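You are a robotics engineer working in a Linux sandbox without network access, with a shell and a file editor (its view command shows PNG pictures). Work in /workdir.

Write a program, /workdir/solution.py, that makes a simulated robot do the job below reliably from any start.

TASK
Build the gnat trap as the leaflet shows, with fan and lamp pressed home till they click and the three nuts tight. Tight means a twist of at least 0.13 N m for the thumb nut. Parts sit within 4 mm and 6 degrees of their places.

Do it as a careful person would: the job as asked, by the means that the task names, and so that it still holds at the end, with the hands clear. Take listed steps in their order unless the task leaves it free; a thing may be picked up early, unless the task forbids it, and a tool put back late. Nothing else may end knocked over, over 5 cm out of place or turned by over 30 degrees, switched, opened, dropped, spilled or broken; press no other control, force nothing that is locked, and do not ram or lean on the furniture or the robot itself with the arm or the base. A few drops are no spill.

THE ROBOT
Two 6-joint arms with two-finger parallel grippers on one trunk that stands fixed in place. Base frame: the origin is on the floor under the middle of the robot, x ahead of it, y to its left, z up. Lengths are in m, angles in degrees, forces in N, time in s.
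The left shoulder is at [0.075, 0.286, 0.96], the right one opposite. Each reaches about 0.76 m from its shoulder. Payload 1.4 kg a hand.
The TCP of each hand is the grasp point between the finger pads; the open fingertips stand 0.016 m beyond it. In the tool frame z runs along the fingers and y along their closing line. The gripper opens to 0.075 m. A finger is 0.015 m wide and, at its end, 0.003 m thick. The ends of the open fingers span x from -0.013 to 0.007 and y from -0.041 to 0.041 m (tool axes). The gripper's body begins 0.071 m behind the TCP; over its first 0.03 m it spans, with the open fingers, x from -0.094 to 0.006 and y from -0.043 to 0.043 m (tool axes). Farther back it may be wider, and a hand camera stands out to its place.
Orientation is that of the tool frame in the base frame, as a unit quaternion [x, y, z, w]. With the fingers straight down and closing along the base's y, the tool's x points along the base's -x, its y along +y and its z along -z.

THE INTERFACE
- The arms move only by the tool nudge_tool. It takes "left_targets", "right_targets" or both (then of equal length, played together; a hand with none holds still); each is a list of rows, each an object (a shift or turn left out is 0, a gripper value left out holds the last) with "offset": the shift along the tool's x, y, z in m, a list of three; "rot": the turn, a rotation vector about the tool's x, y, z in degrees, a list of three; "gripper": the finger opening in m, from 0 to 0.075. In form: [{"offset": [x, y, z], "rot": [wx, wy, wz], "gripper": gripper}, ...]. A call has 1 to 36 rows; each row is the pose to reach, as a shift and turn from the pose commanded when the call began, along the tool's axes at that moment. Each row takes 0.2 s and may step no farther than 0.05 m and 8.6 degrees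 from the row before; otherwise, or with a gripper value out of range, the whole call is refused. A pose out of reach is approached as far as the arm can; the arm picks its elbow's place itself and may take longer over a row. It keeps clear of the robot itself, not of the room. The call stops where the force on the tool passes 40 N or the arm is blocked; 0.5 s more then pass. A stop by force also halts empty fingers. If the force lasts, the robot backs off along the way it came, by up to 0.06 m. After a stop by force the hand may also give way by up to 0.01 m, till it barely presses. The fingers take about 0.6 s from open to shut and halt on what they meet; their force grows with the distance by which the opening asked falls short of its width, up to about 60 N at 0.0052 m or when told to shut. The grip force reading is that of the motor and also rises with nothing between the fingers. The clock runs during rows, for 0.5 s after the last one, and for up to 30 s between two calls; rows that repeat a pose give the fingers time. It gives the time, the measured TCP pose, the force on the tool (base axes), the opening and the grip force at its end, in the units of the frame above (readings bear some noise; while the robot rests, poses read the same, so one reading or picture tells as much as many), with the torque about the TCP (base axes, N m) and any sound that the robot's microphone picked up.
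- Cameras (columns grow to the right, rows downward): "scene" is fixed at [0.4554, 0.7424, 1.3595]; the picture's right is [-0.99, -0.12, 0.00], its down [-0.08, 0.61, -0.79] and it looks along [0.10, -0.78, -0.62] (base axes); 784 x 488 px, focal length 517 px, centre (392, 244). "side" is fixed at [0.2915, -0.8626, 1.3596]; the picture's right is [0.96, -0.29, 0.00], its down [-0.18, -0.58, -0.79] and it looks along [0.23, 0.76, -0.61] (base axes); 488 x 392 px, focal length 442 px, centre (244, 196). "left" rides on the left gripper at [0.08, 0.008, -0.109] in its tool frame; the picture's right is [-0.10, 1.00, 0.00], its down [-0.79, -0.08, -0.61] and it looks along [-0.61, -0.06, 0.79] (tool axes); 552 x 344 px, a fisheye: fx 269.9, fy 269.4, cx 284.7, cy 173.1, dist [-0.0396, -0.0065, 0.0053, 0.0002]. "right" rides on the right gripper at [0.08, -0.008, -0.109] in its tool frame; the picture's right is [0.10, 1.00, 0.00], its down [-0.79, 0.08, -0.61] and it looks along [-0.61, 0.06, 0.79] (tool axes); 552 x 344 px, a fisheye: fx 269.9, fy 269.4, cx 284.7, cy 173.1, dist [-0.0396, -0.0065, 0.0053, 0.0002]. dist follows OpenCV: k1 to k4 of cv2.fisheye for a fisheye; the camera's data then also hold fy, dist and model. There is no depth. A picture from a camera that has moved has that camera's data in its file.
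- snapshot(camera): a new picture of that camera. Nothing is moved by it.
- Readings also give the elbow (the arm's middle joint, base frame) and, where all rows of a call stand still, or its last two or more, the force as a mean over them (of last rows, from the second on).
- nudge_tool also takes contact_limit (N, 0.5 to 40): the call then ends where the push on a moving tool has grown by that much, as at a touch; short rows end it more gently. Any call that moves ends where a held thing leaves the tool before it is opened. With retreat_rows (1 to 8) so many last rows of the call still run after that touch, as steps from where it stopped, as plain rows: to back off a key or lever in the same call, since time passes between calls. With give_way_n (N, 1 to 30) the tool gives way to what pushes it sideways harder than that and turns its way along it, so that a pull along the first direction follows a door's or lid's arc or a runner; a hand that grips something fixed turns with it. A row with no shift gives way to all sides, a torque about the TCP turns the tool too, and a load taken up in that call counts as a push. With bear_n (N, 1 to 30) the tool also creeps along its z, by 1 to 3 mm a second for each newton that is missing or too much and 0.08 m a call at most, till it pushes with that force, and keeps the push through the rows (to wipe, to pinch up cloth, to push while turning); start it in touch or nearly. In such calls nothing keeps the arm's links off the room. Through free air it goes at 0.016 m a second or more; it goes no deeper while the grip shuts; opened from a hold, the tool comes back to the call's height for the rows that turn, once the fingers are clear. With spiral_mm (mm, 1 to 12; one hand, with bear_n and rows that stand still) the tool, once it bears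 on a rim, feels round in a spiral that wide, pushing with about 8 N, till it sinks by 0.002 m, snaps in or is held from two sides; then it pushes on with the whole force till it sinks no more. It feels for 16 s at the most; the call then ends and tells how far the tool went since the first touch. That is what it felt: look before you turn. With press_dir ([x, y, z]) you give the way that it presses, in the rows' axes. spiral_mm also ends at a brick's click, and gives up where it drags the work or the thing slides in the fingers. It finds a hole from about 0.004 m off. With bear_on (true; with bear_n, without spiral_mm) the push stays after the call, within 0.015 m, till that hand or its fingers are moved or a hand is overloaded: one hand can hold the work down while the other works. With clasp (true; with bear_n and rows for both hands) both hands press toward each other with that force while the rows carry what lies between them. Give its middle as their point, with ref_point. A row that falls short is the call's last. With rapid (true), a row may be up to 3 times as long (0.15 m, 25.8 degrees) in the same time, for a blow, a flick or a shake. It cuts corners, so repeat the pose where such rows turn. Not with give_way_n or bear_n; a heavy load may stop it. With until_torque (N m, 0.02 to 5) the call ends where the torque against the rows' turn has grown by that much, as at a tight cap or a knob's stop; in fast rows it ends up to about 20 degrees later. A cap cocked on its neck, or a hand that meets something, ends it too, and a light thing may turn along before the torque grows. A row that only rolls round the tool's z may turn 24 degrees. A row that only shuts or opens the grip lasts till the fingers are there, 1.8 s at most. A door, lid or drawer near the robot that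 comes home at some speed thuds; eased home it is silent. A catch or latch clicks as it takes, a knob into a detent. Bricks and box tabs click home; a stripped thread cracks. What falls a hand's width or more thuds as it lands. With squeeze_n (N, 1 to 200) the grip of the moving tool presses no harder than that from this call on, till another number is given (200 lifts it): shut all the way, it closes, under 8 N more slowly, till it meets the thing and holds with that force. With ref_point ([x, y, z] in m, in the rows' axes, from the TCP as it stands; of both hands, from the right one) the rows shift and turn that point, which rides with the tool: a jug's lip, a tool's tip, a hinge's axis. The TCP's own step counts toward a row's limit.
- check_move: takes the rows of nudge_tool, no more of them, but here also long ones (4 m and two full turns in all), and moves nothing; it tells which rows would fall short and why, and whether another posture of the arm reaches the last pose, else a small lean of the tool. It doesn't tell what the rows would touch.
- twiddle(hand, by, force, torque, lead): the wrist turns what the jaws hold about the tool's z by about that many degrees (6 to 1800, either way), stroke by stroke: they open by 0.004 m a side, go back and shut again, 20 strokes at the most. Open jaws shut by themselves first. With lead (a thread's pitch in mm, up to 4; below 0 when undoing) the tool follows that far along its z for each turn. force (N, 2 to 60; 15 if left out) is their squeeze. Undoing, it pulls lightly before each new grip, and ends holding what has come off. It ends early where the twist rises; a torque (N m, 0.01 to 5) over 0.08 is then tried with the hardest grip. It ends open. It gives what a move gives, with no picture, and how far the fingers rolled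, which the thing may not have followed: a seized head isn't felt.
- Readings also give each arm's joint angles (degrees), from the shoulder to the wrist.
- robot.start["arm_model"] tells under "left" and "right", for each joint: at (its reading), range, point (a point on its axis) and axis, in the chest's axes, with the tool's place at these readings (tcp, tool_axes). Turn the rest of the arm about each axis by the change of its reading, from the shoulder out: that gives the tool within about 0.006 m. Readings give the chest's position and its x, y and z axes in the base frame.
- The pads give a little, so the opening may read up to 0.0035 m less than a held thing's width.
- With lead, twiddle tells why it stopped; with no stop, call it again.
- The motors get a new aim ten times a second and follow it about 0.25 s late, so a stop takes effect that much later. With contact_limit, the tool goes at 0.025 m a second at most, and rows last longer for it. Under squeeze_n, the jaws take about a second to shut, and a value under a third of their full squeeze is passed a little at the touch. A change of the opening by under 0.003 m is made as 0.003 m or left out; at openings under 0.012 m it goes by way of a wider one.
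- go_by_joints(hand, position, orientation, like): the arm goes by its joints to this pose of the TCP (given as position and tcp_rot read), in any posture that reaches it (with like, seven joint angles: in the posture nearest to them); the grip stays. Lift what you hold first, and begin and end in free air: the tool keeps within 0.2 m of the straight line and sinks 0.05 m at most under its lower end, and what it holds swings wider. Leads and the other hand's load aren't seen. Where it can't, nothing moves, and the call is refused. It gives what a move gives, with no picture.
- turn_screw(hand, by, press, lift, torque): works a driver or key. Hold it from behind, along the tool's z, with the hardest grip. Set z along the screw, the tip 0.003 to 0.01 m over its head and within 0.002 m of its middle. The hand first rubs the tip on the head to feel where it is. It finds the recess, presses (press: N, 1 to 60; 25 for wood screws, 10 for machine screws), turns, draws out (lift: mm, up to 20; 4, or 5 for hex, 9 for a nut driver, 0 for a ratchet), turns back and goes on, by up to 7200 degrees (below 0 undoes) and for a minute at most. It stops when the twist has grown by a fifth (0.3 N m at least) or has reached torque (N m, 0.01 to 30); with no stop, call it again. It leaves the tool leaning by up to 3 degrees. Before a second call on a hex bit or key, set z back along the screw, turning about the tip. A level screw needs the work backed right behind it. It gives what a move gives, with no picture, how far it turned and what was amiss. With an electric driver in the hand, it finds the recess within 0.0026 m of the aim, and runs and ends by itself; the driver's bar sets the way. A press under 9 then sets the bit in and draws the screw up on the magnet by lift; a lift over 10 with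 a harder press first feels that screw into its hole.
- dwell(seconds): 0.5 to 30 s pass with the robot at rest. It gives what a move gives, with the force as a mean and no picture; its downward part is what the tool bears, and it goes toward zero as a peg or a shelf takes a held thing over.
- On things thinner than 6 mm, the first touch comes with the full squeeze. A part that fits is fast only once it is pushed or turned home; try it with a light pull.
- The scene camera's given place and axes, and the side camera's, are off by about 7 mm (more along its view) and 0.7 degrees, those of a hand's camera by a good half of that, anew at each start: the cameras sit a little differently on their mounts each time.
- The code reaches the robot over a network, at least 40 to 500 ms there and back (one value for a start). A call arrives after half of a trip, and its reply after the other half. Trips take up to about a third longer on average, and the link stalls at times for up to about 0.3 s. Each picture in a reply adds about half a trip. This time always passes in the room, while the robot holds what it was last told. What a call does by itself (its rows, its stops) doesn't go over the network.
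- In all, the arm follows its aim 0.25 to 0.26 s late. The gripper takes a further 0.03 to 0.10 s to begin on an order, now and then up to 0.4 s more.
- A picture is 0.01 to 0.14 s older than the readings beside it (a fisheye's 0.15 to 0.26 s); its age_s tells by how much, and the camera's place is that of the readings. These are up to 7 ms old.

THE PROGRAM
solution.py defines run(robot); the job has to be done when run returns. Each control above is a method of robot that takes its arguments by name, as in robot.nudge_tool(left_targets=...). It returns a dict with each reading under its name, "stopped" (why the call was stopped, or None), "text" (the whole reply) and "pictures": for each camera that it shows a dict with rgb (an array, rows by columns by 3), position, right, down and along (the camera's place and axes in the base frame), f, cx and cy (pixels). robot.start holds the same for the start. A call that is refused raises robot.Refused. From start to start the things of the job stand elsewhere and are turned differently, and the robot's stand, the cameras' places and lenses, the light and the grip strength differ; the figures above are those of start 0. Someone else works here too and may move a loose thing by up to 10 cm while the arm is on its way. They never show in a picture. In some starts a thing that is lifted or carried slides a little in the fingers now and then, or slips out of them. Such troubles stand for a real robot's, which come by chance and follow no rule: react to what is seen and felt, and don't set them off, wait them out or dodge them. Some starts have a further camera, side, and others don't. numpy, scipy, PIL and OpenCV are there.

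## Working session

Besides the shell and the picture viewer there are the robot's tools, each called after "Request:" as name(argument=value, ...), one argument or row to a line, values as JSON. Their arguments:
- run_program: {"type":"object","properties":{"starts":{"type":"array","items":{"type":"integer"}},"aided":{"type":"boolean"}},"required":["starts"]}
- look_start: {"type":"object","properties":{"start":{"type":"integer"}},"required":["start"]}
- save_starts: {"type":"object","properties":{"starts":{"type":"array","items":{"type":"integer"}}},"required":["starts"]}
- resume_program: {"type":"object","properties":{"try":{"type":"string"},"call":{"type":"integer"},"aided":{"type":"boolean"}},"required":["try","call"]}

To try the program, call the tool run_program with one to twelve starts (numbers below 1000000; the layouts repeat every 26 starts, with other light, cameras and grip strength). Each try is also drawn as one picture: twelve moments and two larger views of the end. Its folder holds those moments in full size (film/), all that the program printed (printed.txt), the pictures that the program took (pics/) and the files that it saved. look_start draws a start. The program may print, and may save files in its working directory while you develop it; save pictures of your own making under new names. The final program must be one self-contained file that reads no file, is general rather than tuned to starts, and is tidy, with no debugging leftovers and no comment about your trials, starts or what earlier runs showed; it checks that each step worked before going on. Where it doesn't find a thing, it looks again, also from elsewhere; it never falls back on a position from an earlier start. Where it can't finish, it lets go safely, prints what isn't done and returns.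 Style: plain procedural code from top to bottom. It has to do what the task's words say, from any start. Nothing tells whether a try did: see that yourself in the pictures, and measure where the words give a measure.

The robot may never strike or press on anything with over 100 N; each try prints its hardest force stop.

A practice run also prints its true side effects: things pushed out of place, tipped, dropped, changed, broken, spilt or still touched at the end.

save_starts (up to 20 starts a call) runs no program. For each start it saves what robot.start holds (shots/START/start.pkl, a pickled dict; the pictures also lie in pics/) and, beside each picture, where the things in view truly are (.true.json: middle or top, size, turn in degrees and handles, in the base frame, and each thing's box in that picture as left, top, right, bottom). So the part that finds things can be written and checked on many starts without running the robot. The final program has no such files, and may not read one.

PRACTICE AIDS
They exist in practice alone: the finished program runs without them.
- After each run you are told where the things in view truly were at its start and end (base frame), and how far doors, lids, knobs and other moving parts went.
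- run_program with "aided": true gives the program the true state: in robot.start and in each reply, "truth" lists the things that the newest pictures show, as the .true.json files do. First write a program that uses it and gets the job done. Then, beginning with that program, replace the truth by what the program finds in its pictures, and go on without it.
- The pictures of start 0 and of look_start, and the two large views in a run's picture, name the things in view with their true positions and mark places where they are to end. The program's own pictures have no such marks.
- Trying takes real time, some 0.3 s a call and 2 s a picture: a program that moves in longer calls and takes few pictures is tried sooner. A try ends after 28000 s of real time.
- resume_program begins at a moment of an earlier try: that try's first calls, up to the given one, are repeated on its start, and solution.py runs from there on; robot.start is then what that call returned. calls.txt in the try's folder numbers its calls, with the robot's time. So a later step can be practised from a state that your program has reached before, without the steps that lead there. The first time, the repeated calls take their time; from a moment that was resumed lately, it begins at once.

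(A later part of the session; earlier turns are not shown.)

```bash
cd /workdir; ls; wc -l src/*.py; cat src/j_task.py
```

```text
lib
old1
pics
runs
shots
solution.py
src
start0
tmp
  119 src/a_arm.py
  145 src/b_cal.py
  159 src/c_shapes.py
  114 src/d_see.py
  207 src/e_find.py
  163 src/f_know.py
  129 src/g_plan.py
  205 src/h_move.py
  181 src/i_hold.py
  428 src/j_task.py
   71 src/k_run.py
 1921 total
# ------------------------------------------------------------------------------- handling parts

NUT_GAP, NUT_SEAT, NUT_START = 30, 167, 173
ROOF_SEAT = shift(0, 0, 162)
TURNED = [0, 0, 0]


def middle(name):
    return apply(place_of(name), np.mean(solid_of(name)['bounds'], 0))


def loose(kind):
    return [name for name, thing in THINGS.items() if thing['kind'] == kind and thing['on'] is None]


def neighbours(point, reach):
    """The things on the table round a point, nearest first."""
    away = {name: norm(middle(name) - point) for name, thing in THINGS.items()
            if thing['on'] is None and name != 'leaflet'}
    return sorted([name for name in away if away[name] < reach], key=away.get)


def holds(hand, width):
    return max(1.5, width - 5) < gap_of(hand) < width + 5


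def held_gaps(name):
    return gaps(THINGS[name]['kind'], inv(THINGS[name]['pose']))


def pick(hand, name, start, grip):
    """Takes a thing, given as one of its turned poses and a grip on that."""
    kind = THINGS[name]['kind']
    if kind in REVERSIBLE:
        put(name, start, None, resting_spread(start, 1, 1))
    grip = inv(place_of(name)) @ start @ grip
    CLICKS.clear()
    fingers(hand, taking_gap(hand, kind, place_of(name), grip, obstacles())[0])
    overhead = viewpoint(hand, middle(name), gap_of(hand), all_around(hand))
    if overhead is not None:
        travel(hand, overhead)
        loosen(name, 2, 2)
        need(look([hand], name)[name] is not False, f'the {kind} is not where it was')
    way = need(way_out(hand, place_of(name) @ grip, gap_of(hand), obstacles()), f'no way to the {kind}')
    travel(hand, way[-1])
    loosen(name, 1, 1)
    need(look([hand], name)[name] is not False, f'the {kind} is not where it was')
    slide(hand, *[place_of(name) @ grip @ inv(way[0]) @ pose for pose in way[-2::-1]])
    look([hand], name)
    slide(hand, place_of(name) @ grip)
    fingers(hand, 0, squeeze_n=30)
    need(holds(hand, gaps(kind, grip)[0]), f'the fingers missed the {kind}')
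    put(name, inv(grip), hand, np.diag([1.5, 1.5, 1.5, 2, 2, 2]) ** 2)
    slide(hand, lift_off(kind) @ place_of(hand))
    look([hand], name)


def carry(hand, name, target):
    """Brings a held thing near a target and sees how it lies in the fingers. Gives what aim_for does."""
    end, _ = need(aim_for(hand, name, target), 'the grip does not suit the place')
    tool = shift(0, 0, target[1] + 4) @ end @ inv(THINGS[name]['pose'])
    travel(hand, need(way_out(hand, tool, gap_of(hand), obstacles(), load_of(hand)), 'no way to the place')[-1])
    need(holds(hand, held_gaps(name)[0]), 'a part slipped out of the fingers')
    look([hand], name, *neighbours(target[0][:3, 3], 120)[:2])
    return need(aim_for(hand, name, target), 'the grip does not suit the place')


def put_down(hand, name, target):
    end, fall = carry(hand, name, target)
    tool = end @ inv(THINGS[name]['pose'])
    travel(hand, shift(0, 0, target[1] + 4) @ tool)
    slide(hand, shift(0, 0, fall or -2) @ tool, step=3, touch=True)
    fingers(hand, held_gaps(name)[1])
    put(name, end, None, resting_spread(end, 3, 4))
    look([hand], name)
    park(hand)


def watch(hand, point, first_view, *poses):
    """Sets the other hand's camera to see a point from the side of a first view, clear of these
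    poses of the hand. Gives the hands that look on."""
    other = OTHER[hand]
    sight = unit((point - (first_view @ CAMERA[hand])[:3, 3]) * [1, 1, 0])
    post = viewpoint(other, point, 75, all_around(other, *poses), sight)
    if post is None:
        park(other)
        return [hand]
    fingers(other, 75)
    travel(other, post)
    return [other, hand]


def insert(hand, name, onto, seat, entry, greatest):
    """Lines a held part up over its seat with both cameras, lowers it and lets it go. Where it meets
    the rim, it is lifted and tried again: a little to the side, or watched from elsewhere."""
    def tool(height, turn=0):
        return aside @ place_of(onto) @ shift(0, 0, height) @ seat @ spin(Z, turn) @ inv(THINGS[name]['pose'])

    def off(height):
        return unscrew(inv(tool(height) @ THINGS[name]['pose']) @ place_of(name))

    def has_room():
        """Whether the part lies in the fingers as planned, or the way down is clear all the same."""
        cloud = all_around(hand)
        return norm(unscrew(inv(held) @ THINGS[name]['pose'])) < 6 or all(
            room(hand, tool(height), gap, cloud) > -1 for height in steps(fall, entry + 4, 12) for gap in held_gaps(name))

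    def watch_from_side(first_view):
        return watch(hand, apply(place_of(onto) @ seat, [0, 0, entry]), first_view,
                     tool(entry), *[tool(fall, turn) for turn in turns])

    def see():
        need(holds(hand, held_gaps(name)[0]), 'a part slipped out of the fingers')
        need(look(eyes, 'base', onto, name)['base'], 'the base is not where it was')

    def sinks(height):
        slide(hand, tool(height or -2.5), step=3 if height > entry - 20 else 6, touch=True)
        above, push = off(height)[Z], NOW[hand + '_wrist_force'][Z]
        note('down', height, off(height)[:3], push)
        return above + push < 8.7 if height > entry - 20 else 0.4 * above + push < 12

    kind, eyes = THINGS[name]['kind'], []
    turns = range(0, -61, -5) if kind == 'nut' else [0]
    for attempt in range(16):
        aside = shift(spin(Z, 69 * attempt)[:3, X] * (attempt % 2) * 0.55 * math.sqrt(max(0, attempt - 1)))
        loosen('base', 1, 0.5)
        if not (eyes and has_room()):
            park(OTHER[hand])
            end, fall = carry(hand, name, (place_of(onto) @ seat, entry, greatest))
            seat, held = inv(place_of(onto)) @ end, THINGS[name]['pose']
            eyes = watch_from_side(tool(entry))
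            need(look(eyes[:1], 'base', onto)['base'] is not False, 'the base is not where it was')
            way = need(way_out(hand, tool(entry + 4), gap_of(hand), obstacles(), load_of(hand)), 'no way to the seat')
            travel(hand, between(way[0], way[:2][-1], 14)[0])
        elif attempt % 4 == 2:
            see()
            eyes = watch_from_side(place_of(eyes[0]))
        for _ in range(5):
            see()
            if not has_room():
                break
            miss = off(entry)
            note('miss', miss)
            slide(hand, tool(entry))
            if norm(miss[:2]) < 2 and abs(miss[Z]) < 3.5 and norm(miss[3:]) < 4:
                break
        if has_room():
            if all(map(sinks, [entry - depth for depth in (12, 25, 60, 100) if entry - depth > fall + 3] + [fall])):
                break
            slide(hand, tool(entry + 1), step=5)
    else:
        need(False, f'the {kind} does not go in')
    if kind in ('rotor', 'lamp'):
        push_till_click(hand, tool(0))
    if kind == 'nut':
        start_thread(hand, [tool(-2.5, turn) for turn in turns])
    let_go(eyes, name, onto, seat)


def let_go(eyes, name, onto, seat):
    """Opens the fingers on a seated part and sees where it stays; from above, if need be."""
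    hand, verdicts = THINGS[name]['on'], []
    fingers(hand, held_gaps(name)[1])
    put(name, seat, onto, np.diag([1.5, 1.5, 2, 2, 2, 1]) ** 2)
    loosen('base', 1, 0.5)
    try:
        back_out(hand)
        verdicts.append(look(eyes, 'base', name)[name])
        for eye in eyes:
            post = None if any(verdicts) else viewpoint(eye, middle(name), gap_of(eye), all_around(eye))
            if post is not None:
                travel(eye, post)
                verdicts.append(look([eye], 'base', name)[name])
    finally:
        note('seen', verdicts, unscrew(inv(seat) @ THINGS[name]['pose']))
        put(name, place_of(name), None, SEATED)
    park(*eyes[::-1])
    need(any(verdicts) or False not in verdicts, 'the part does not show at its seat')


def push_till_click(hand, pose):
    """Pushes down at a pose, harder and harder, till something clicks or the wrist would give way."""
    for force in range(8, 63, 6):
        goal = command(hand, pose, force)
        if CLICKS or norm(unscrew(inv(command(hand, pose)) @ goal)[3:]) > 26:
            break
        played = play(hand, between(AIM[hand], goal, 3, 1) + [goal] * 2, touch=True)
        note('press', force, unscrew(inv(pose) @ place_of(hand)), norm(unscrew(inv(command(hand, pose)) @ goal)[3:]))
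        if not played or NOW[hand + '_wrist_force'][Z] > 37:
            break
    goal = command(hand, pose)
    play(hand, between(AIM[hand], goal, 6, 2) + [goal], touch=True)


def start_thread(hand, poses):
    """Turns a held nut onto its rod through these poses, as far as the arm has room."""
    def free(pose):
        raised = shift(0, 0, 2) @ pose
        return room(hand, raised, NUT_GAP, cloud) > 2 and way_out(hand, raised, NUT_GAP, cloud, (), 1)

    cloud = all_around(hand)
    poses = poses[:1] + list(itertools.takewhile(free, poses[1:]))
    note('thread', 5 * len(poses) - 5)
    play(hand, [command(hand, pose, 3) for pose in poses] + [command(hand, poses[-1])] * 2, touch=True)


def set_fingertips(name, point, move=np.zeros(3)):
    """Sets shut fingertips on a point of a thing, with room for a move from there.
    Gives the hands that look on, the touching one last, and its pose; or None."""
    def tool(height, share=0):
        return shift(apply(place_of(name), point) + height * UP + share * move) @ lean

    cloud, beside, choices = obstacles(), obstacles([name]), []
    # Far out, the hand is rolled onto its side, so that its camera clears the table.
    leans = [(pitch, 0) for pitch in range(0, 61, 5)] + list(itertools.product((52, 57, 62, 67), (-78, 78)))
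    for hand, (pitch, roll), heading in itertools.product(SIDE, leans, range(-120, 121, 8)):
        lean = pointing(heading, pitch) @ spin(Z, roll) @ shift(-5.5, 0, -16)
        q = joints_to(hand, tool(0))
        if slack(q) > 3 and slack(joints_to(hand, tool(20))) > 3:
            choices.append((pitch / 20 + abs(q[4] - 90) / 15 + abs(q[5]) / 60 + max(0, 10 - slack(q)) / 3, hand, lean))
    for _, hand, lean in sorted(choices, key=lambda choice: choice[0]):
        if (min(room(hand, tool(6), 0, cloud), *[room(hand, tool(2, share), 0, beside) for share in (0.5, 1)]) > 3
                and way_out(hand, tool(8), 0, cloud, (), 1)):
            break
    else:
        return None
    note('plan press', name, hand, round(math.degrees(math.acos(-lean[Z, Z]))))
    fingers(hand, 0, squeeze_n=30)
    eyes = watch(hand, apply(place_of(name), point), tool(0), tool(0), tool(40), tool(40, 1))
    travel(hand, tool(8))
    bottom = 'base' if THINGS[name]['on'] else name
    loosen(bottom, 1, 0.5)
    need(look(eyes, bottom, name)[bottom] is not False, 'a part is not where it was')
    slide(hand, tool(5))
    slide(hand, tool(-2), step=2, touch=True)
    return eyes, tool(0)


def press_home(name):
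    """Presses on a part's top till it clicks, unless it did so while it was held."""
    if not CLICKS:
        eyes, pose = need(set_fingertips(name, solid_of(name)['bounds'][1] * UP), f'no hand can press on the {name}')
        push_till_click(eyes[-1], pose)
        slide(eyes[-1], shift(0, 0, 10) @ pose, touch=True)
        loosen('base', 1, 0.5)
        look(eyes[:1], 'base', name)
        park(*eyes[::-1])
    need(bool(CLICKS), f'the {name} did not click')


def drag(name):
    """Draws a part 50 mm into the open, with fingertips pressed on its top. Gives whether it could."""
    def merit(way):
        clear = [cdist((skin[::4] + length * way)[:, :2], cloud[:, :2]).min() for length in (0, 10, 25, 50)]
        astray = norm((centre + 50 * way)[:2] - [450, np.clip(centre[Y], -300, 300)])
        return 10 * min(0, min(clear) - min(clear[0], 4)) + min(clear[-1], 25) - 0.4 * astray

    skin, centre, cloud = apply(place_of(name), solid_of(name)['skin']), middle(name), obstacles([name])
    for way, lead in itertools.product(sorted(circle(2, 1), key=merit)[:-8:-1], (0, 1)):
        spot = centre + lead * way * (((skin - centre) @ way).max() - 6)
        top = np.argmax(skin[:, Z] - 1.5 * norm((skin - spot)[:, :2], axis=1))
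        touch = set_fingertips(name, solid_of(name)['skin'][top], 50 * way)
        if touch:
            break
    else:
        return False
    eyes, pose = touch
    lengths = [0, 0, *50 * smooth_shares(16), 50]
    play(eyes[-1], [command(eyes[-1], shift(length * way) @ pose, 5) for length in lengths], touch=True)
    slide(eyes[-1], shift(50 * way + 12 * UP) @ pose, step=3, touch=True)
    THINGS[name]['pose'] = shift(50 * way) @ place_of(name)
    loosen(name, 6, 7)
    back_out(eyes[-1])
    look(eyes[::-1], name)
    park(*eyes[::-1])
    return True


def bring_nearer(names, target):
    """Puts one of these parts down where, and as, a hand can take it to the target; failing that,
    drags one. Gives whether it could."""
    for name in names:
        kind, cloud, relays = THINGS[name]['kind'], obstacles([name]), []
        ways = list(good_ways(name, cloud))
        for place in free_places(name, 60, 0):
            first = len(relays) < 3 and plan(kind, ways, place, cloud)
            second = first and plan(kind, ways_to_take(kind, place[0], cloud), target, cloud)
            if second:
                relays.append((first[0] + second[0], first[1:], place))
        if relays:
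            _, (hand, start, grip), place = min(relays, key=lambda relay: relay[0])
            note('plan relay', name, hand, place[0][:3, 3], len(relays))
            pick(hand, name, start, grip)
            put_down(hand, name, place)
            return True
    return any(drag(name) for name in names if not lies(place_of(name)))


def seated(kind, onto, seat):
    """Whether a loose part of this kind was last seen at this seat; from then on it counts as mounted."""
    for name in loose(kind):
        off = inv(place_of(onto) @ seat) @ place_of(name)
        if norm(off[:3, 3]) < 4 and norm(off[:3, Z] - UP) * np.clip(SHAPES[kind]['bounds'][1][X], 15, 50) < 3:
            put(name, seat @ spin(Z, bearing(off[:3, X])), onto, SEATED)
            return True
    return False


def mount(kind, onto, seat, entry, greatest):
    """Brings a part of this kind to its seat, till it is seen to sit there."""
    for _ in range(6):
        if seated(kind, onto, seat):
            return
        need(bool(loose(kind)), f'no {kind} is in sight')
        target, plans = (place_of(onto) @ seat, entry, greatest), []
        for name in loose(kind):
            cloud = obstacles([name])
            found = plan(kind, ways_to_take(kind, place_of(name), cloud), target, cloud)
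            plans += [(*found, name)] if found else []
        if plans:
            cost, hand, start, grip, name = min(plans, key=lambda found: found[0])
            note('plan', name, hand, round(math.degrees(math.acos(-grip[Z, Z]))), round(cost, 1))
            pick(hand, name, start, grip)
            insert(hand, name, onto, seat, entry, greatest)
        else:
            need(bring_nearer(loose(kind), target), f'no hand can reach the {kind}')
    need(False, f'the {kind} does not stay at its seat')


def on_rod(rod, height):
    return spin(Z, 120 * rod) @ shift(ROD_RING, 0, height)


def nut_seat(rod):
    """Where the nut is on its rod, whose thread rises by 1 mm a turn."""
    return on_rod(rod, max(NUT_SEAT, NUT_START - TURNED[rod] / 360))


def nut_on(rod):
    return next((name for name, thing in THINGS.items() if thing['kind'] == 'nut' and thing['on'] == 'base'
                 and norm((thing['pose'] - nut_seat(rod))[:3, 3]) < 20), None)


def fetch_nuts():
    """Brings nearer the nuts that would be out of reach behind the finished trap."""
    for name in loose('nut') * 3:
        parts = [part for kind in GRIPS for part in loose(kind)]
        cloud = np.vstack([obstacles(parts), skin_of(SHAPES['roof'], place_of('base') @ ROOF_SEAT)])
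        if not any(good_ways(name, cloud)):
            bring_nearer([name], (place_of('base') @ nut_seat(0), 5, 0))


def fasten(rod):
    """Puts a nut on a rod, unless it has one, and tightens it."""
    if not (nut_on(rod) or seated('nut', 'base', nut_seat(rod))):
        TURNED[rod] = 0
        mount('nut', 'base', nut_seat(rod), 5, 0)
    checkpoint(STEPS.index(('a nut', fasten, rod)))  # dev
    tighten(nut_on(rod), rod)


def tighten(name, rod):
    """Runs a nut down in strokes. Near its seat the hand bears down on it, to keep the base still, and
    turns it step by step: till the twist has stayed well past the mark, or even so turns the base."""
    def tool(heading, height=0):
        return shift(place_of(name)[:3, 3] + height * UP) @ spin(Z, heading) @ grip

    def arc(start, end, force=0):
        shares = smooth_shares(3 + math.ceil(abs(end - start) / 15))
        return [command(hand, tool(start + (end - start) * share), force) for share in [*shares[1:], 1, 1]]

    def twist(script, squeeze=200):
        need(play(hand, script, touch=True, rapid=True, squeeze_n=squeeze), 'the hand met something')
        if not holds(hand, gaps('nut', grip)[0]):
            put(name, place_of(name), None, SEATED)
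            need(False, 'the fingers missed the nut')
        return NOW[hand + '_torque'][Z]

    def steady(reading):
        return np.mean([reading, twist([AIM[hand]] * 2), twist([AIM[hand]] * 2)])

    def base_turn():
        """How far the base has turned since the last look; a full turn if it is not found."""
        before = place_of('base')
        loosen('base', 1.5, 1.5)
        return abs(unscrew(inv(before) @ place_of('base'))[5]) if look(eyes, 'base', name)['base'] else 360

    foot = (place_of('base') @ on_rod(rod, NUT_SEAT + 3))[:3, 3]
    hand, grip, first, last = need(swing_for(shift(foot), obstacles([name])), 'no hand can turn the nut')
    note('plan turn', name, hand, round(math.degrees(math.acos(-grip[Z, Z]))), first, last)
    fingers(hand, NUT_GAP)
    eyes = watch(hand, foot, tool(first), *[tool(heading) for heading in steps(last, first, 25)])
    travel(hand, tool(first, 14))
    rise, firm = 0, 0
    for stroke in range(200):
        near = TURNED[rod] + first - last > 360 * (NUT_START - NUT_SEAT) - 60 or rise > 0.15
        if near or stroke % 4 == 0:
            turn = base_turn()
            note('nut z', THINGS[name]['pose'][Z, 3], TURNED[rod], 'turn', turn, 'base', place_of('base')[:2, 3], bearing(place_of('base')[:3, X]))
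            if firm > 0.15 and turn > 4:
                break
            need(turn < 360, 'the base is not where it was')
            slide(hand, tool(first), step=4)
        heading, idle, rise = first, 0, min(rise, 0.4)
        if near:
            idle = steady(twist([0] + [command(hand, tool(first), force) for force in (5, 10, 15, 20, 20, 20)]))
            note('idle', idle, NOW[hand + '_wrist_force'])
        while heading > last and firm < 0.42 and rise <= 0.4:
            by = min(heading - last, 15 if rise > 0.12 else 25) if near else heading - last
            rise = twist(arc(heading, heading - by, 20)) - idle if near else twist([0] + arc(first, last), 35)
            if near and rise > 0.14:
                rise = steady(rise + idle) - idle
            firm = max(0, firm + np.clip(rise - 0.17, -0.04, 0.3)) if near else 0
            heading, TURNED[rod] = heading - by, TURNED[rod] + by
            THINGS[name]['pose'][Z, 3] = nut_seat(rod)[Z, 3]
            note('twist', TURNED[rod], rise, firm, NOW[hand + '_wrist_force']) if near else 0
        release = [command(hand, tool(heading), force) for force in (12, 5, 0, 0) if near] + [NUT_GAP]
        if firm >= 0.42:
            play(hand, release, touch=True)
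            break
        play(hand, release + arc(heading, first)[:-1], rapid=True)
        need(TURNED[rod] < 4800, 'the nut does not get tight')
    back_out(hand)
    lost = base_turn() == 360
    note('tight', lost, THINGS[name]['pose'][Z, 3], TURNED[rod], 'base', place_of('base')[:2, 3], bearing(place_of('base')[:3, X]))
    park(*eyes[::-1])
    if lost:
        survey()
```

```bash
cd /workdir; cat src/k_run.py src/i_hold.py
```

```text
# ------------------------------------------------------------------------------- the job

# The leaflet's steps. To mount a part: its kind, what it goes on, its seat there, the height
# over the seat at which it is lined up, and the height from which it may be let slide.
STEPS = [('the nuts out of reach', fetch_nuts),
         ('the cup', mount, 'cup', 'base', shift(0, 0, 24), 9, 3),
         ('the lure', mount, 'lure', 'cup', shift(0, 0, 4), 10, 3),
         *[('a short spacer', mount, 'short', 'base', on_rod(rod, 24), 154, 45) for rod in range(3)],
         ('the duct', mount, 'duct', 'base', shift(0, 0, 68), 110, 40),
         ('the fan', mount, 'rotor', 'duct', shift(0, 0, 12), 12, 0),
         ("the fan's click", press_home, 'rotor'),
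         ('the grid', mount, 'grid', 'duct', shift(0, 0, 28), 10, 0),
         ('the lamp', mount, 'lamp', 'grid', shift(0, 0, 11), 16, 0),
         ("the lamp's click", press_home, 'lamp'),
         *[('a long spacer', mount, 'long', 'base', on_rod(rod, 74), 104, 30) for rod in range(3)],
         ('the roof', mount, 'roof', 'base', ROOF_SEAT, 16, 0),
         *[('a nut', fasten, rod) for rod in range(3)]]


def clear_hands():
    """Puts down what a hand still holds, opens the fingers and takes both hands out of the way."""
    for name, thing in list(THINGS.items()):
        hand = thing['on']
        if hand in SIDE:
            fingers(hand, 0)
            falls = (0, 8, 30) if holds(hand, held_gaps(name)[0]) else ()
            places = (place for fall in falls for place in free_places(name, 40, fall))
            place = next((place for place in places if aim_for(hand, name, place)), None)
            if place is None:
                fingers(hand, held_gaps(name)[1])
                del THINGS[name]
            else:
                put_down(hand, name, place)
    for hand in sorted(SIDE, key=lambda hand: place_of(hand)[Z, 3]):
        fingers(hand, gap_of(hand) + 10)
        park(hand)


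def run(robot):
    ROBOT['robot'] = robot
    NOW.update(robot.start)
    for hand in SIDE:
        AIM[hand], JOINTS[hand] = reading(hand), joints_for(hand, reading(hand))
    done, troubles, in_sight = 0, 0, False
    done, in_sight = restore()  # dev
    while done < len(STEPS) and troubles < 6:
        _, action, *details = STEPS[done]
        try:
            if not in_sight:
                if THINGS:
                    clear_hands()
                seats = [(details[0], place_of(details[1]) @ details[2])] if action is mount and THINGS else []
                if not survey(*seats):
                    survey(*seats)
                in_sight = True
            if checkpoint(done): break  # dev
            action(*details)
            done, troubles = done + 1, 0
        except (RuntimeError, robot.Refused) as trouble:
            print(f'Trouble with {STEPS[done][0]}: {trouble}.')
            note('TROUBLE', trouble, traceback.extract_tb(trouble.__traceback__)[-2].lineno)
            troubles, in_sight = troubles + 1, False
    if done < len(STEPS) and troubles:
        try:
            clear_hands()
        except (RuntimeError, robot.Refused):
            for hand in SIDE:
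                fingers(hand, 75)
        print('Not done:', ', '.join(step[0] for step in STEPS[done:]))
    else:
        print('The gnat trap is built.')
# ------------------------------------------------------------------------------- choosing grips

# Each kind's grips, best first: the width to grip, its depth beyond the TCP and its height on the part.
GRIPS = {'cup': [(3, 9, 32)], 'duct': [(3, 9, 26)], 'lure': [(25, 10, 17)], 'rotor': [(16, 11, 17)],
         'grid': [(26, 10, 18.5)], 'lamp': [(20, 10, 33), (20, 10, 27), (22, 10, 16), (12, 13, 6)],
         'short': [(16, 6, 34), (16, 6, 24)], 'long': [(16, 4, 62), (16, 4, 76)],
         'roof': [(24, 4, 28)], 'nut': [(22, 11, 8.5)]}


def grips(kind, lying):
    """Tool poses in the thing's frame, each with a cost for its awkwardness, cheapest first."""
    pitches = ([*range(40, 151, 10), *range(-130, -39, 10)] if lying
               else [*range(-15, 50, 3 if kind == 'cup' else 5), *range(50, 72, 2)])
    found = []
    for pitch, (rank, (width, depth, height)) in itertools.product(pitches, enumerate(GRIPS[kind])):
        lean = pointing(0, pitch) @ shift(-1, 0, -max(depth, (20 - width / 2) * lying))
        for heading in np.arange(0, 120, 7.5) if kind in ('duct', 'roof') else [0]:
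            for side in (-39.5, 39.5) if kind in ('cup', 'duct') else [0]:
                ahead = 0.27 * pitch - 7 if side else 0
                found.append((abs(abs(pitch) - 25) / 60 + rank, spin(Z, heading) @ shift(ahead, side, height) @ lean))
    return sorted(found, key=lambda grip: grip[0])


def gaps(kind, grip):
    """The openings for holding and for letting go."""
    width = min(GRIPS[kind], key=lambda hold: abs(hold[2] - (grip @ PADS)[Z, 3]))[0]
    return width, max(13, width + 5)


def taking_gap(hand, kind, pose, grip, cloud):
    """The opening for taking a thing, which is narrower in a tight spot, and the room that it leaves."""
    width = gaps(kind, grip)[0]
    for gap in (width + 14, max(13, width + 8)):
        least = room(hand, pose @ grip, gap, cloud)
        if not -2.2 < least < 1:
            break
    return gap, least


def turned(kind, pose):
    """The poses that look the same as this one."""
    ends = [pose]
    if kind in REVERSIBLE and lies(pose):
        ends.append(pose @ shift(0, 0, SHAPES[kind]['bounds'][1][Z]) @ spin(Y, 180))
    step = {'duct': 120, 'roof': 120, 'cup': 3}.get(kind, 7.5)
    return [end @ spin(Z, angle) for end in ends for angle in np.arange(0, 360, step)]


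def cheapest(hand, kind, pose, grip, judge):
    """The three best turns of a pose for a grip, as (cost, pose, what the judge found)."""
    options, best = [], []
    for option in turned(kind, pose):
        tool = option @ grip
        if abs(tool[Z, Y]) < (0.62 if lies(pose) else 0.3):
            q = joints_for(hand, tool) - BELIEF['errors'][ARM[hand]][OFFSET]
            strain = (abs(q[4] - 90) + abs(q[5])) / 200 + max(0, 8 - slack(q)) / 8 + 5 * abs(tool[Z, Y])
            options += [(strain, option)] * int(slack(q) > -4)
    for strain, option in sorted(options, key=lambda option: option[0]):
        if best and strain > best[0][0]:
            break
        cost, finding = judge(option)
        if cost < math.inf:
            best = sorted(best + [(strain + cost, option, finding)], key=lambda option: option[0])
    return best[:3]


def tightness(least):
    return 7 / (min(least, 8) + 2) - 0.7


def ways_to_take(kind, pose, cloud):
    """Yields each grip's awkwardness with a hand, the grip and the best turns of the thing's pose."""
    def judge(option):
        least = taking_gap(hand, kind, option, grip, cloud)[1]
        return tightness(least) if least > 0.8 else math.inf, None

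    cloud = np.vstack([cloud, skin_of(SHAPES[kind], pose)])
    for (awkward, grip), hand in itertools.product(grips(kind, lies(pose)), SIDE):
        turns = cheapest(hand, kind, pose, grip, judge)
        if turns:
            yield awkward, hand, grip, turns


def seat_options(hand, kind, target, grip, cloud, margin=0.8):
    """Turns of a target (pose, height to start from, greatest fall), each with its best fall."""
    pose, entry, greatest = target

    def judge(option):
        tool, best, least = option @ grip, (math.inf, None), 30
        spare = slack(joints_to(hand, shift(0, 0, entry + 4) @ tool))
        if spare < 2 + margin:
            return best
        for height in sorted({*steps(0, entry + 4, 12), *steps(0, greatest, 4)}, reverse=True):
            least = min(least, *[room(hand, shift(0, 0, height) @ tool, gap, cloud) for gap in gaps(kind, grip)])
            if least < margin:
                break
            if height <= greatest:
                best = min(best, (tightness(least) + 2.5 * height / max(1, greatest), height))
        return best[0] + max(0, 8 - spare) / 8, best[1]

    return cheapest(hand, kind, pose, grip, judge)


def lift_off(kind):
    """How far a thing is first lifted straight up; the long spacers stand on pegs."""
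    return shift(0, 0, 25 if kind == 'long' else 6)


def can_pick(hand, kind, pose, grip, cloud):
    solid = SHAPES[kind]
    around = np.vstack([cloud, skin_of(solid, pose)])
    return (way_out(hand, pose @ grip, taking_gap(hand, kind, pose, grip, around)[0], around, (), 1)
            and way_out(hand, lift_off(kind) @ pose @ grip, gaps(kind, grip)[0], cloud, [(solid, inv(grip))], 1))


def good_ways(name, cloud):
    """The ways to take a thing that the hand can also reach and leave."""
    kind = THINGS[name]['kind']
    return ((awkward, hand, grip, turns[:1]) for awkward, hand, grip, turns in ways_to_take(kind, place_of(name), cloud)
            if can_pick(hand, kind, turns[0][1], grip, cloud))


def can_seat(hand, kind, pose, entry, fall, grip, cloud, least=1):
    shut, opened = gaps(kind, grip)
    return (way_out(hand, shift(0, 0, entry + 4) @ pose @ grip, shut, cloud, [(SHAPES[kind], inv(grip))], least)
            and way_out(hand, shift(0, 0, fall) @ pose @ grip, opened, cloud, (), least))


def plan(kind, ways, target, cloud):
    """Of these ways to take a thing, the best to bring it to a target: (cost, hand, turned pose, grip) or None."""
    choices = []
    for awkward, hand, grip, turns in ways:
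        if len(choices) > 5 and awkward + 0.3 > min(choice[0] for choice in choices):
            break
        choices += [(awkward + a + b, hand, start, grip, end, fall)
                    for b, end, fall in seat_options(hand, kind, target, grip, cloud) for a, start, _ in turns]
    for cost, hand, start, grip, end, fall in sorted(choices, key=lambda choice: choice[0])[:40]:
        if can_pick(hand, kind, start, grip, cloud) and can_seat(hand, kind, end, target[1], fall, grip, cloud):
            return cost, hand, start, grip
    return None


def aim_for(hand, name, target):
    """The best turn of a target for the thing as it is held, and its fall; or None."""
    kind, grip, cloud = THINGS[name]['kind'], inv(THINGS[name]['pose']), obstacles()
    for _, end, fall in seat_options(hand, kind, target, grip, cloud, -1):
        if can_seat(hand, kind, end, target[1], fall, grip, cloud, -0.5):
            return end, fall
    return None


def free_places(name, count, fall):
    """Targets for putting a thing down on the bare table, between the places where things stood."""
    kind, cloud = THINGS[name]['kind'], obstacles([name])
    ways, found = postures(kind), []
    for _ in range(20 * count):
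        spot = RANDOM.dirichlet([0.6] * 3) @ RANDOM.choice(GROUND, 3)
        pose = shift(spot, 0) @ spin(Z, RANDOM.uniform(0, 360)) @ ways[RANDOM.integers(len(ways))][0]
        steady = lies(pose) or kind not in ('lamp', 'long')
        footprint = apply(pose, SHAPES[kind]['corners'])[::3, :2]
        if steady and len(found) < count and cdist([*footprint, spot], cloud[:, :2]).min() > 20:
            found.append((pose, fall + 12, fall))
    return found


def swing_for(foot, cloud):
    """The hand, the grip and the first and last heading that turn a nut the farthest in one stroke."""
    swings, (_, depth, height) = [], GRIPS['nut'][0]
    for hand, pitch in itertools.product(SIDE, range(20, 56, 5)):
        grip, run = shift(0, 0, height) @ pointing(0, pitch) @ shift(-1, 0, -depth), []
        for heading in range(-175, 180, 5):
            tool = foot @ spin(Z, heading) @ grip
            free = slack(joints_to(hand, tool)) > 3 and room(hand, tool, NUT_GAP, cloud) > 2
            run = run + [heading] if free else []
            if len(run) > 4:
                reach, mean = min(100, run[-1] - run[0]) / 2, np.mean(run)
                swings.append((min(len(run), 25) - abs(pitch - 35) / 15, hand, grip, mean + reach, mean - reach))
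    for _, hand, grip, first, last in sorted(swings, key=lambda swing: -swing[0]):
        if all(way_out(hand, foot @ spin(Z, heading) @ grip, NUT_GAP, cloud, (), 1) for heading in (first, last)):
            return hand, grip, first, last
    return None
```

```bash
cd /workdir; cat src/a_arm.py src/h_move.py
```

```text
"""Builds the gnat trap as its leaflet shows.

Lengths are in mm and angles in degrees. The world frame is the robot's base frame with z
counted from the table top; a pose is a 4 x 4 matrix.
"""
import copy
import itertools
import math
import re
from collections import Counter

import cv2
import numpy as np
from numpy.linalg import inv, norm
from scipy.spatial import ConvexHull
from scipy.spatial.distance import cdist
from scipy.spatial.transform import Rotation

# ------------------------------------------------------------------------------- geometry

X, Y, Z = range(3)


def shift(*offset):
    pose = np.eye(4)
    pose[:3, 3] = np.hstack(offset)
    return pose


def spin(axis, angle):
    pose = np.eye(4)
    i, j = (axis + 1) % 3, (axis + 2) % 3
    pose[i, i] = pose[j, j] = math.cos(math.radians(angle))
    pose[j, i] = math.sin(math.radians(angle))
    pose[i, j] = -pose[j, i]
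    return pose


def screw(step):
    """The pose for a shift and a rotation vector, given as six numbers."""
    pose = shift(step[:3])
    pose[:3, :3] = cv2.Rodrigues(np.radians(step[3:]))[0]
    return pose


def unscrew(pose):
    return np.r_[pose[:3, 3], Rotation.from_matrix(pose[:3, :3]).as_rotvec(degrees=True)]


def apply(pose, points):
    return np.asarray(points) @ pose[:3, :3].T + pose[:3, 3]


def unit(vectors):
    return vectors / (norm(vectors, axis=-1, keepdims=True) + 1e-12)


def bearing(vector):
    return math.degrees(math.atan2(vector[1], vector[0]))


def pointing(heading, pitch, roll=0):
    """Tool axes with the fingers raised by pitch from straight down, toward the heading."""
    return spin(Z, heading) @ spin(Y, -pitch) @ spin(X, roll) @ spin(Y, 180)


def between(start, end, step=20, turn=5):
    """Poses along the straight way from start to end, without the start."""
    way = unscrew(inv(start) @ end)
    count = max(1, math.ceil(max(norm(way[:3]) / step, norm(way[3:]) / turn)))
    return [start @ screw(way * (i + 1) / count) for i in range(count)]


# ------------------------------------------------------------------------------- the arms

TABLE = 720
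SIDE = {'left': 1, 'right': -1}
OTHER = {'left': 'right', 'right': 'left'}
SHOULDER = {hand: np.array([60, 300 * side, 960 - TABLE]) for hand, side in SIDE.items()}
LINKS = np.array([[20, 0, 0], [0, 0, 264], [245, 0, 60], [0, 0, -74], [-44, 0, -166.3]])
LOWEST = np.array([-148, -88, 14, -88, 2, -118])
HIGHEST = np.array([173, 118, 175, 88, 178, 118])


def chain(hand, q, stretch=(0, 0, 0)):
    """Poses of the shoulder, elbow, wrist pitch joint, wrist centre and tool."""
    side = SIDE[hand]
    turns = [spin(Z, -side * q[0]), spin(Y, q[1]), spin(Y, q[2] - 90), spin(Y, q[3] - 90),
             spin(X, side * (q[4] - 90)) @ spin(Z, side * q[5])]
    poses = [shift(SHOULDER[hand])]
    for turn, link, more in zip(turns, LINKS, (0, *stretch, 0)):
        poses.append(poses[-1] @ turn @ shift(link * (1 + more)))
    return poses[1:-1] + [poses[-1] @ spin(Y, 180)]


def joints_for(hand, pose):
    """Joint angles for a tool pose; the elbow's lies under its limit where the pose is too far."""
    side = SIDE[hand]
    wrist = apply(pose, LINKS[4]) - SHOULDER[hand]
    swing = bearing(wrist)
    axes = spin(Z, -swing) @ pose @ spin(Y, 180)
    tilt = math.atan2(axes[0, 2], axes[2, 2])
    out = math.hypot(*wrist[:2]) - 20 + 74 * math.sin(tilt)
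    up = wrist[2] + 74 * math.cos(tilt)
    span, upper, fore = math.hypot(out, up), 264, math.hypot(245, 60)
    bend = math.acos(max(-1, min(1, (span ** 2 - upper ** 2 - fore ** 2) / (2 * upper * fore))))
    lean = math.atan2(out, up) - math.atan2(fore * math.sin(bend), upper + fore * math.cos(bend))
    elbow, beyond = bend + math.atan2(60, 245), max(0, span - upper - fore) / 100
    return np.degrees([-side * math.radians(swing), lean, elbow - beyond, tilt + math.pi - lean - elbow,
                       math.pi / 2 - side * math.asin(max(-1, min(1, axes[1, 2]))),
                       side * math.atan2(axes[1, 0], axes[1, 1])])


def slack(q):
    """Degrees left to the nearest joint limit; 2.5 mm left to the full stretch count as one."""
    bend = math.radians(q[2] - LOWEST[2])
    return min(np.delete(q - LOWEST, 2).min(), (HIGHEST - q).min(), 26 * bend ** 2 if bend > 0 else 40 * bend)


# ------------------------------------------------------------------------------- moving and looking

AIM, ROBOT, CLICKS, GROUND = {}, {}, [], []
STIFFNESS = np.array([300, 350, 250, 13, 13, 13])  # of the joints, in N m per radian
PARKED = {hand: shift(240, 450 * side, 280) @ pointing(30 * side, 15) for hand, side in SIDE.items()}


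def need(condition, trouble):
    """Gives the condition back, or breaks off the step if it is None or False."""
    if condition is None or condition is False or condition is np.False_:
        raise RuntimeError(trouble)
    return condition


def reading(hand):
    pose = shift(np.multiply(NOW[hand + '_position'], 1000) - [0, 0, TABLE])
    pose[:3, :3] = Rotation.from_quat(NOW[hand + '_tcp_rot']).as_matrix()
    return pose


def play(hand, script, touch=False, **options):
    """Commands a script of poses, one in 0.2 s, and finger openings. Gives whether all was played.

    AIM is where the hand comes to rest under its last command; unless the hand may touch
    something, it is corrected by the reading.
    """
    scale, course = 3 if options.get('rapid') else 1, [(AIM[hand], {})]
    for item in script:
        if np.ndim(item):
            course += [(pose, {}) for pose in between(course[-1][0], item, 48 * scale, 8.4 * scale)]
        else:
            course.append((course[-1][0], {'gripper': min(item, 75) / 1000}))
    for first in range(1, len(course), 36):
        part = course[first:first + 36]
        moves = [unscrew(inv(AIM[hand]) @ pose) for pose, _ in part]
        rows = [dict(grip, offset=(move[:3] / 1000).tolist(), rot=move[3:].tolist())
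                for move, (_, grip) in zip(moves, part)]
        reply = ROBOT['robot'].nudge_tool(**{hand + '_targets': rows}, **options)
        NOW.update(reply)
        CLICKS.extend(re.findall('heard:.*(snap|click)', reply['text']))
        note_joints(hand, joints_for(hand, reading(hand)))
        lag = unscrew(inv(part[-1][0]) @ reading(hand)) * (not touch)
        if reply['stopped'] or norm(lag) > 20:
            AIM[hand] = reading(hand)
            need('left the tool' not in str(reply['stopped']), 'a part slipped out of the fingers')
            return False
        AIM[hand] = part[-1][0] @ screw(lag if norm(lag) > 5 else 0.25 * lag)
        note('lag', lag) if norm(lag) > 4 else 0
    return True


def eased(hand, stops, speed=40):
    """Poses for a smooth move through joint angles that comes to rest at each of them."""
    poses = []
    for a, b in zip(stops, stops[1:]):
        for count in itertools.count(1):
            part = [chain(hand, a + (b - a) * share)[-1] for share in smooth_shares(count)]
            moves = np.array([unscrew(inv(p) @ q) for p, q in zip(part, part[1:])])
            if max(norm(moves[:, :3], axis=1).max() / speed, norm(moves[:, 3:], axis=1).max() / 8) < 1:
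                break
        poses += part[1:] + part[-1:]
    return poses


def smooth_shares(count):
    return (1 - np.cos(np.linspace(0, math.pi, count + 1))) / 2


def command(hand, pose, force=0):
    """The pose to command so that the hand truly comes to this one and pushes down with the force."""
    q = joints_to(hand, pose)
    q = q + np.clip(2 * (q - JOINTS[hand]), -BACKLASH, BACKLASH)
    q = q.clip(LOWEST + 0.5, HIGHEST - 0.5)
    if force:
        rise = np.array([(chain(hand, q + step)[-1] - chain(hand, q)[-1])[Z, 3] for step in np.eye(6) / 100])
        q = q - np.degrees(force * np.degrees(rise / 10) / STIFFNESS)
    return chain(hand, q.clip(LOWEST + 0.5, HIGHEST - 0.5))[-1]


def slide(hand, *poses, step=8, touch=False):
    """Moves in straight lines through true poses."""
    way = []
    for a, b in zip((place_of(hand), *poses), poses):
        way += between(a, b, step, step / 3) + [b]
    need(play(hand, [command(hand, pose) for pose in way], touch) or touch, 'the hand met something')


def fingers(hand, gap, **options):
    play(hand, [gap, AIM[hand]], touch=True, **options)


def all_around(hand, *poses):
    """Obstacles for a hand: the things, and the other arm where it is and at these poses."""
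    other = OTHER[hand]
    return np.vstack([obstacles()] + [arm_cloud(other, pose) for pose in (place_of(other), *poses)])


def back_out(hand):
    """Takes the hand and its load out from among the things; straight up if no way is clear."""
    start = place_of(hand)
    way = (way_out(hand, start, gap_of(hand), all_around(hand), load_of(hand))
           or [start, shift(0, 0, max(10, 230 - start[Z, 3])) @ start])
    if way[1:]:
        slide(hand, *way[1:], step=10)


def travel(hand, goal):
    """Takes the hand and its load to a true pose, keeping clear of everything."""
    if norm(unscrew(inv(place_of(hand)) @ goal)) < 8:
        return slide(hand, goal)
    around = gap_of(hand), all_around(hand), load_of(hand)
    into = need(way_out(hand, goal, *around), 'no way in for the hand')[::-1]
    back_out(hand)
    stops = need(route(hand, place_of(hand), into[0], *around), 'no free way for the hand')
    need(play(hand, eased(hand, [joints_for(hand, AIM[hand])] + stops, 30 if load_of(hand) else 40)),
         'the hand met something on its way')
    if into[1:]:
        slide(hand, *into[1:], step=10)


def park(*hands):
    for hand in hands:
        if norm(unscrew(inv(place_of(hand)) @ PARKED[hand])) > 60:
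            travel(hand, PARKED[hand])


def picture(hand, margin=2):
    errors = BELIEF['errors'][ARM[hand]]
    view = dict(ROBOT['robot'].snapshot(camera=hand)['pictures'][hand], hand=hand, q=JOINTS[hand],
                pose=true_camera(hand, JOINTS[hand], errors),
                own=hand_bodies(place_of(hand), gap_of(hand))[:3])
    prepare(view, margin)
    return view


def look(eyes, *names):
    """Measures things in new pictures from these hands. Gives for each that is not held whether
    it showed where it was thought to be, or None if the pictures cannot tell."""
    views, shown = [picture(eye) for eye in eyes], {}
    for name in dict.fromkeys(names):
        if THINGS[name]['on'] in SIDE:
            measure_held(views, name)
        else:
            verdicts = {measure(view, name) for view in views} - {None}
            shown[name] = max(verdicts, default=None)
    return shown


# Poses of the left hand for a look over the table: x, y, z, heading, pitch and roll.
SURVEY = [(330, 460, 240, 10, 10, 0), (420, 500, 240, -40, 10, 0), (530, 420, 240, 20, 25, 0),
          (560, 220, 240, -25, 30, 0), (450, 250, 240, 45, 10, 0), (450, 90, 250, -10, 20, -20),
          (330, 80, 240, -60, -5, 0), (260, 170, 300, -10, 15, 20), (300, 300, 260, -50, 0, 0)]


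def survey_views():
    """Pictures of the table from both hands; from other poses each time."""
    def go(hand, pose):
        poses = eased(hand, [joints_for(hand, AIM[hand]), joints_for(hand, pose).clip(LOWEST + 4, HIGHEST - 4)])
        need(play(hand, [75] + poses + poses[-1:]), 'the hand met something above the table')

    views, again = [], NOW['time'] > ROBOT['robot'].start['time']
    for hand in SIDE:
        go(hand, PARKED[hand])
    for hand, side in SIDE.items():
        for stop in SURVEY:
            change = RANDOM.uniform([-25, -30, 0, -12, 0, -5], [0, 30, 20, 12, 6, 5]) * again
            x, y, z, heading, pitch, roll = stop + change
            go(hand, shift(x, y * side, z) @ pointing(heading * side, pitch, roll * side))
            views.append(picture(hand, 7))
        go(hand, PARKED[hand])
    return views


def survey(*hints):
    """Looks over the table, learns the arms' errors and finds the things that are not yet mounted.
    Gives whether all of them were found."""
    mounted = [thing for thing in THINGS.values() if thing['on'] not in (None, *SIDE)]
    hints += tuple((thing['kind'].replace('base', 'trap'), thing['pose'])
                   for thing in THINGS.values() if thing['on'] is None)
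    SHAPES['trap'] = whole('base') if THINGS else SHAPES['base']
    views = survey_views()
    errors, spread, points = calibrate(views)
    for hand in SIDE:
        own = [view for view in views if view['hand'] == hand]
        table = table_tone(own)
        for view in own:
            tool = view['pose'] @ inv(CAMERA[hand] @ screw(errors[ARM[hand]][MOUNT]))
            view['own'] = hand_bodies(tool, 75)[:3]
            prepare(view, 2)
            paint(view, table)
    kinds = list((Counter(KINDS) - Counter(thing['kind'] for thing in mounted)).elements())
    found = [('leaflet', leaflet_pose(points))]
    found += [(kind.replace('trap', 'base'), pose) for kind, pose in search(kinds, views, found, hints)]
    base = need(dict(found).get('base'), 'the base is not in sight')
    # The first rod stays the first; to begin with, it is the farthest one.
    ahead = place_of('base')[:3, X] if THINGS else base[:3, 3]
    base[:] = max((base @ spin(Z, angle) for angle in (0, 120, 240)), key=lambda pose: pose[:3, X] @ ahead)
    BELIEF.update(errors=errors, spread=spread)
    THINGS.clear()
    for kind, pose, on in [(*find, None) for find in found] + [(t['kind'], t['pose'], t['on']) for t in mounted]:
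        put(f'{kind} {len(THINGS)}' if KINDS.count(kind) > 1 else kind, pose, on,
            SEATED if on else resting_spread(pose, 1, 1))
    GROUND.extend(pose[:2, 3] for _, pose in found[1:])
    note('survey missing', list((Counter(kinds) - Counter(kind.replace('base','trap') for kind, _ in found)).elements()))
    return len(found) > len(kinds)
```

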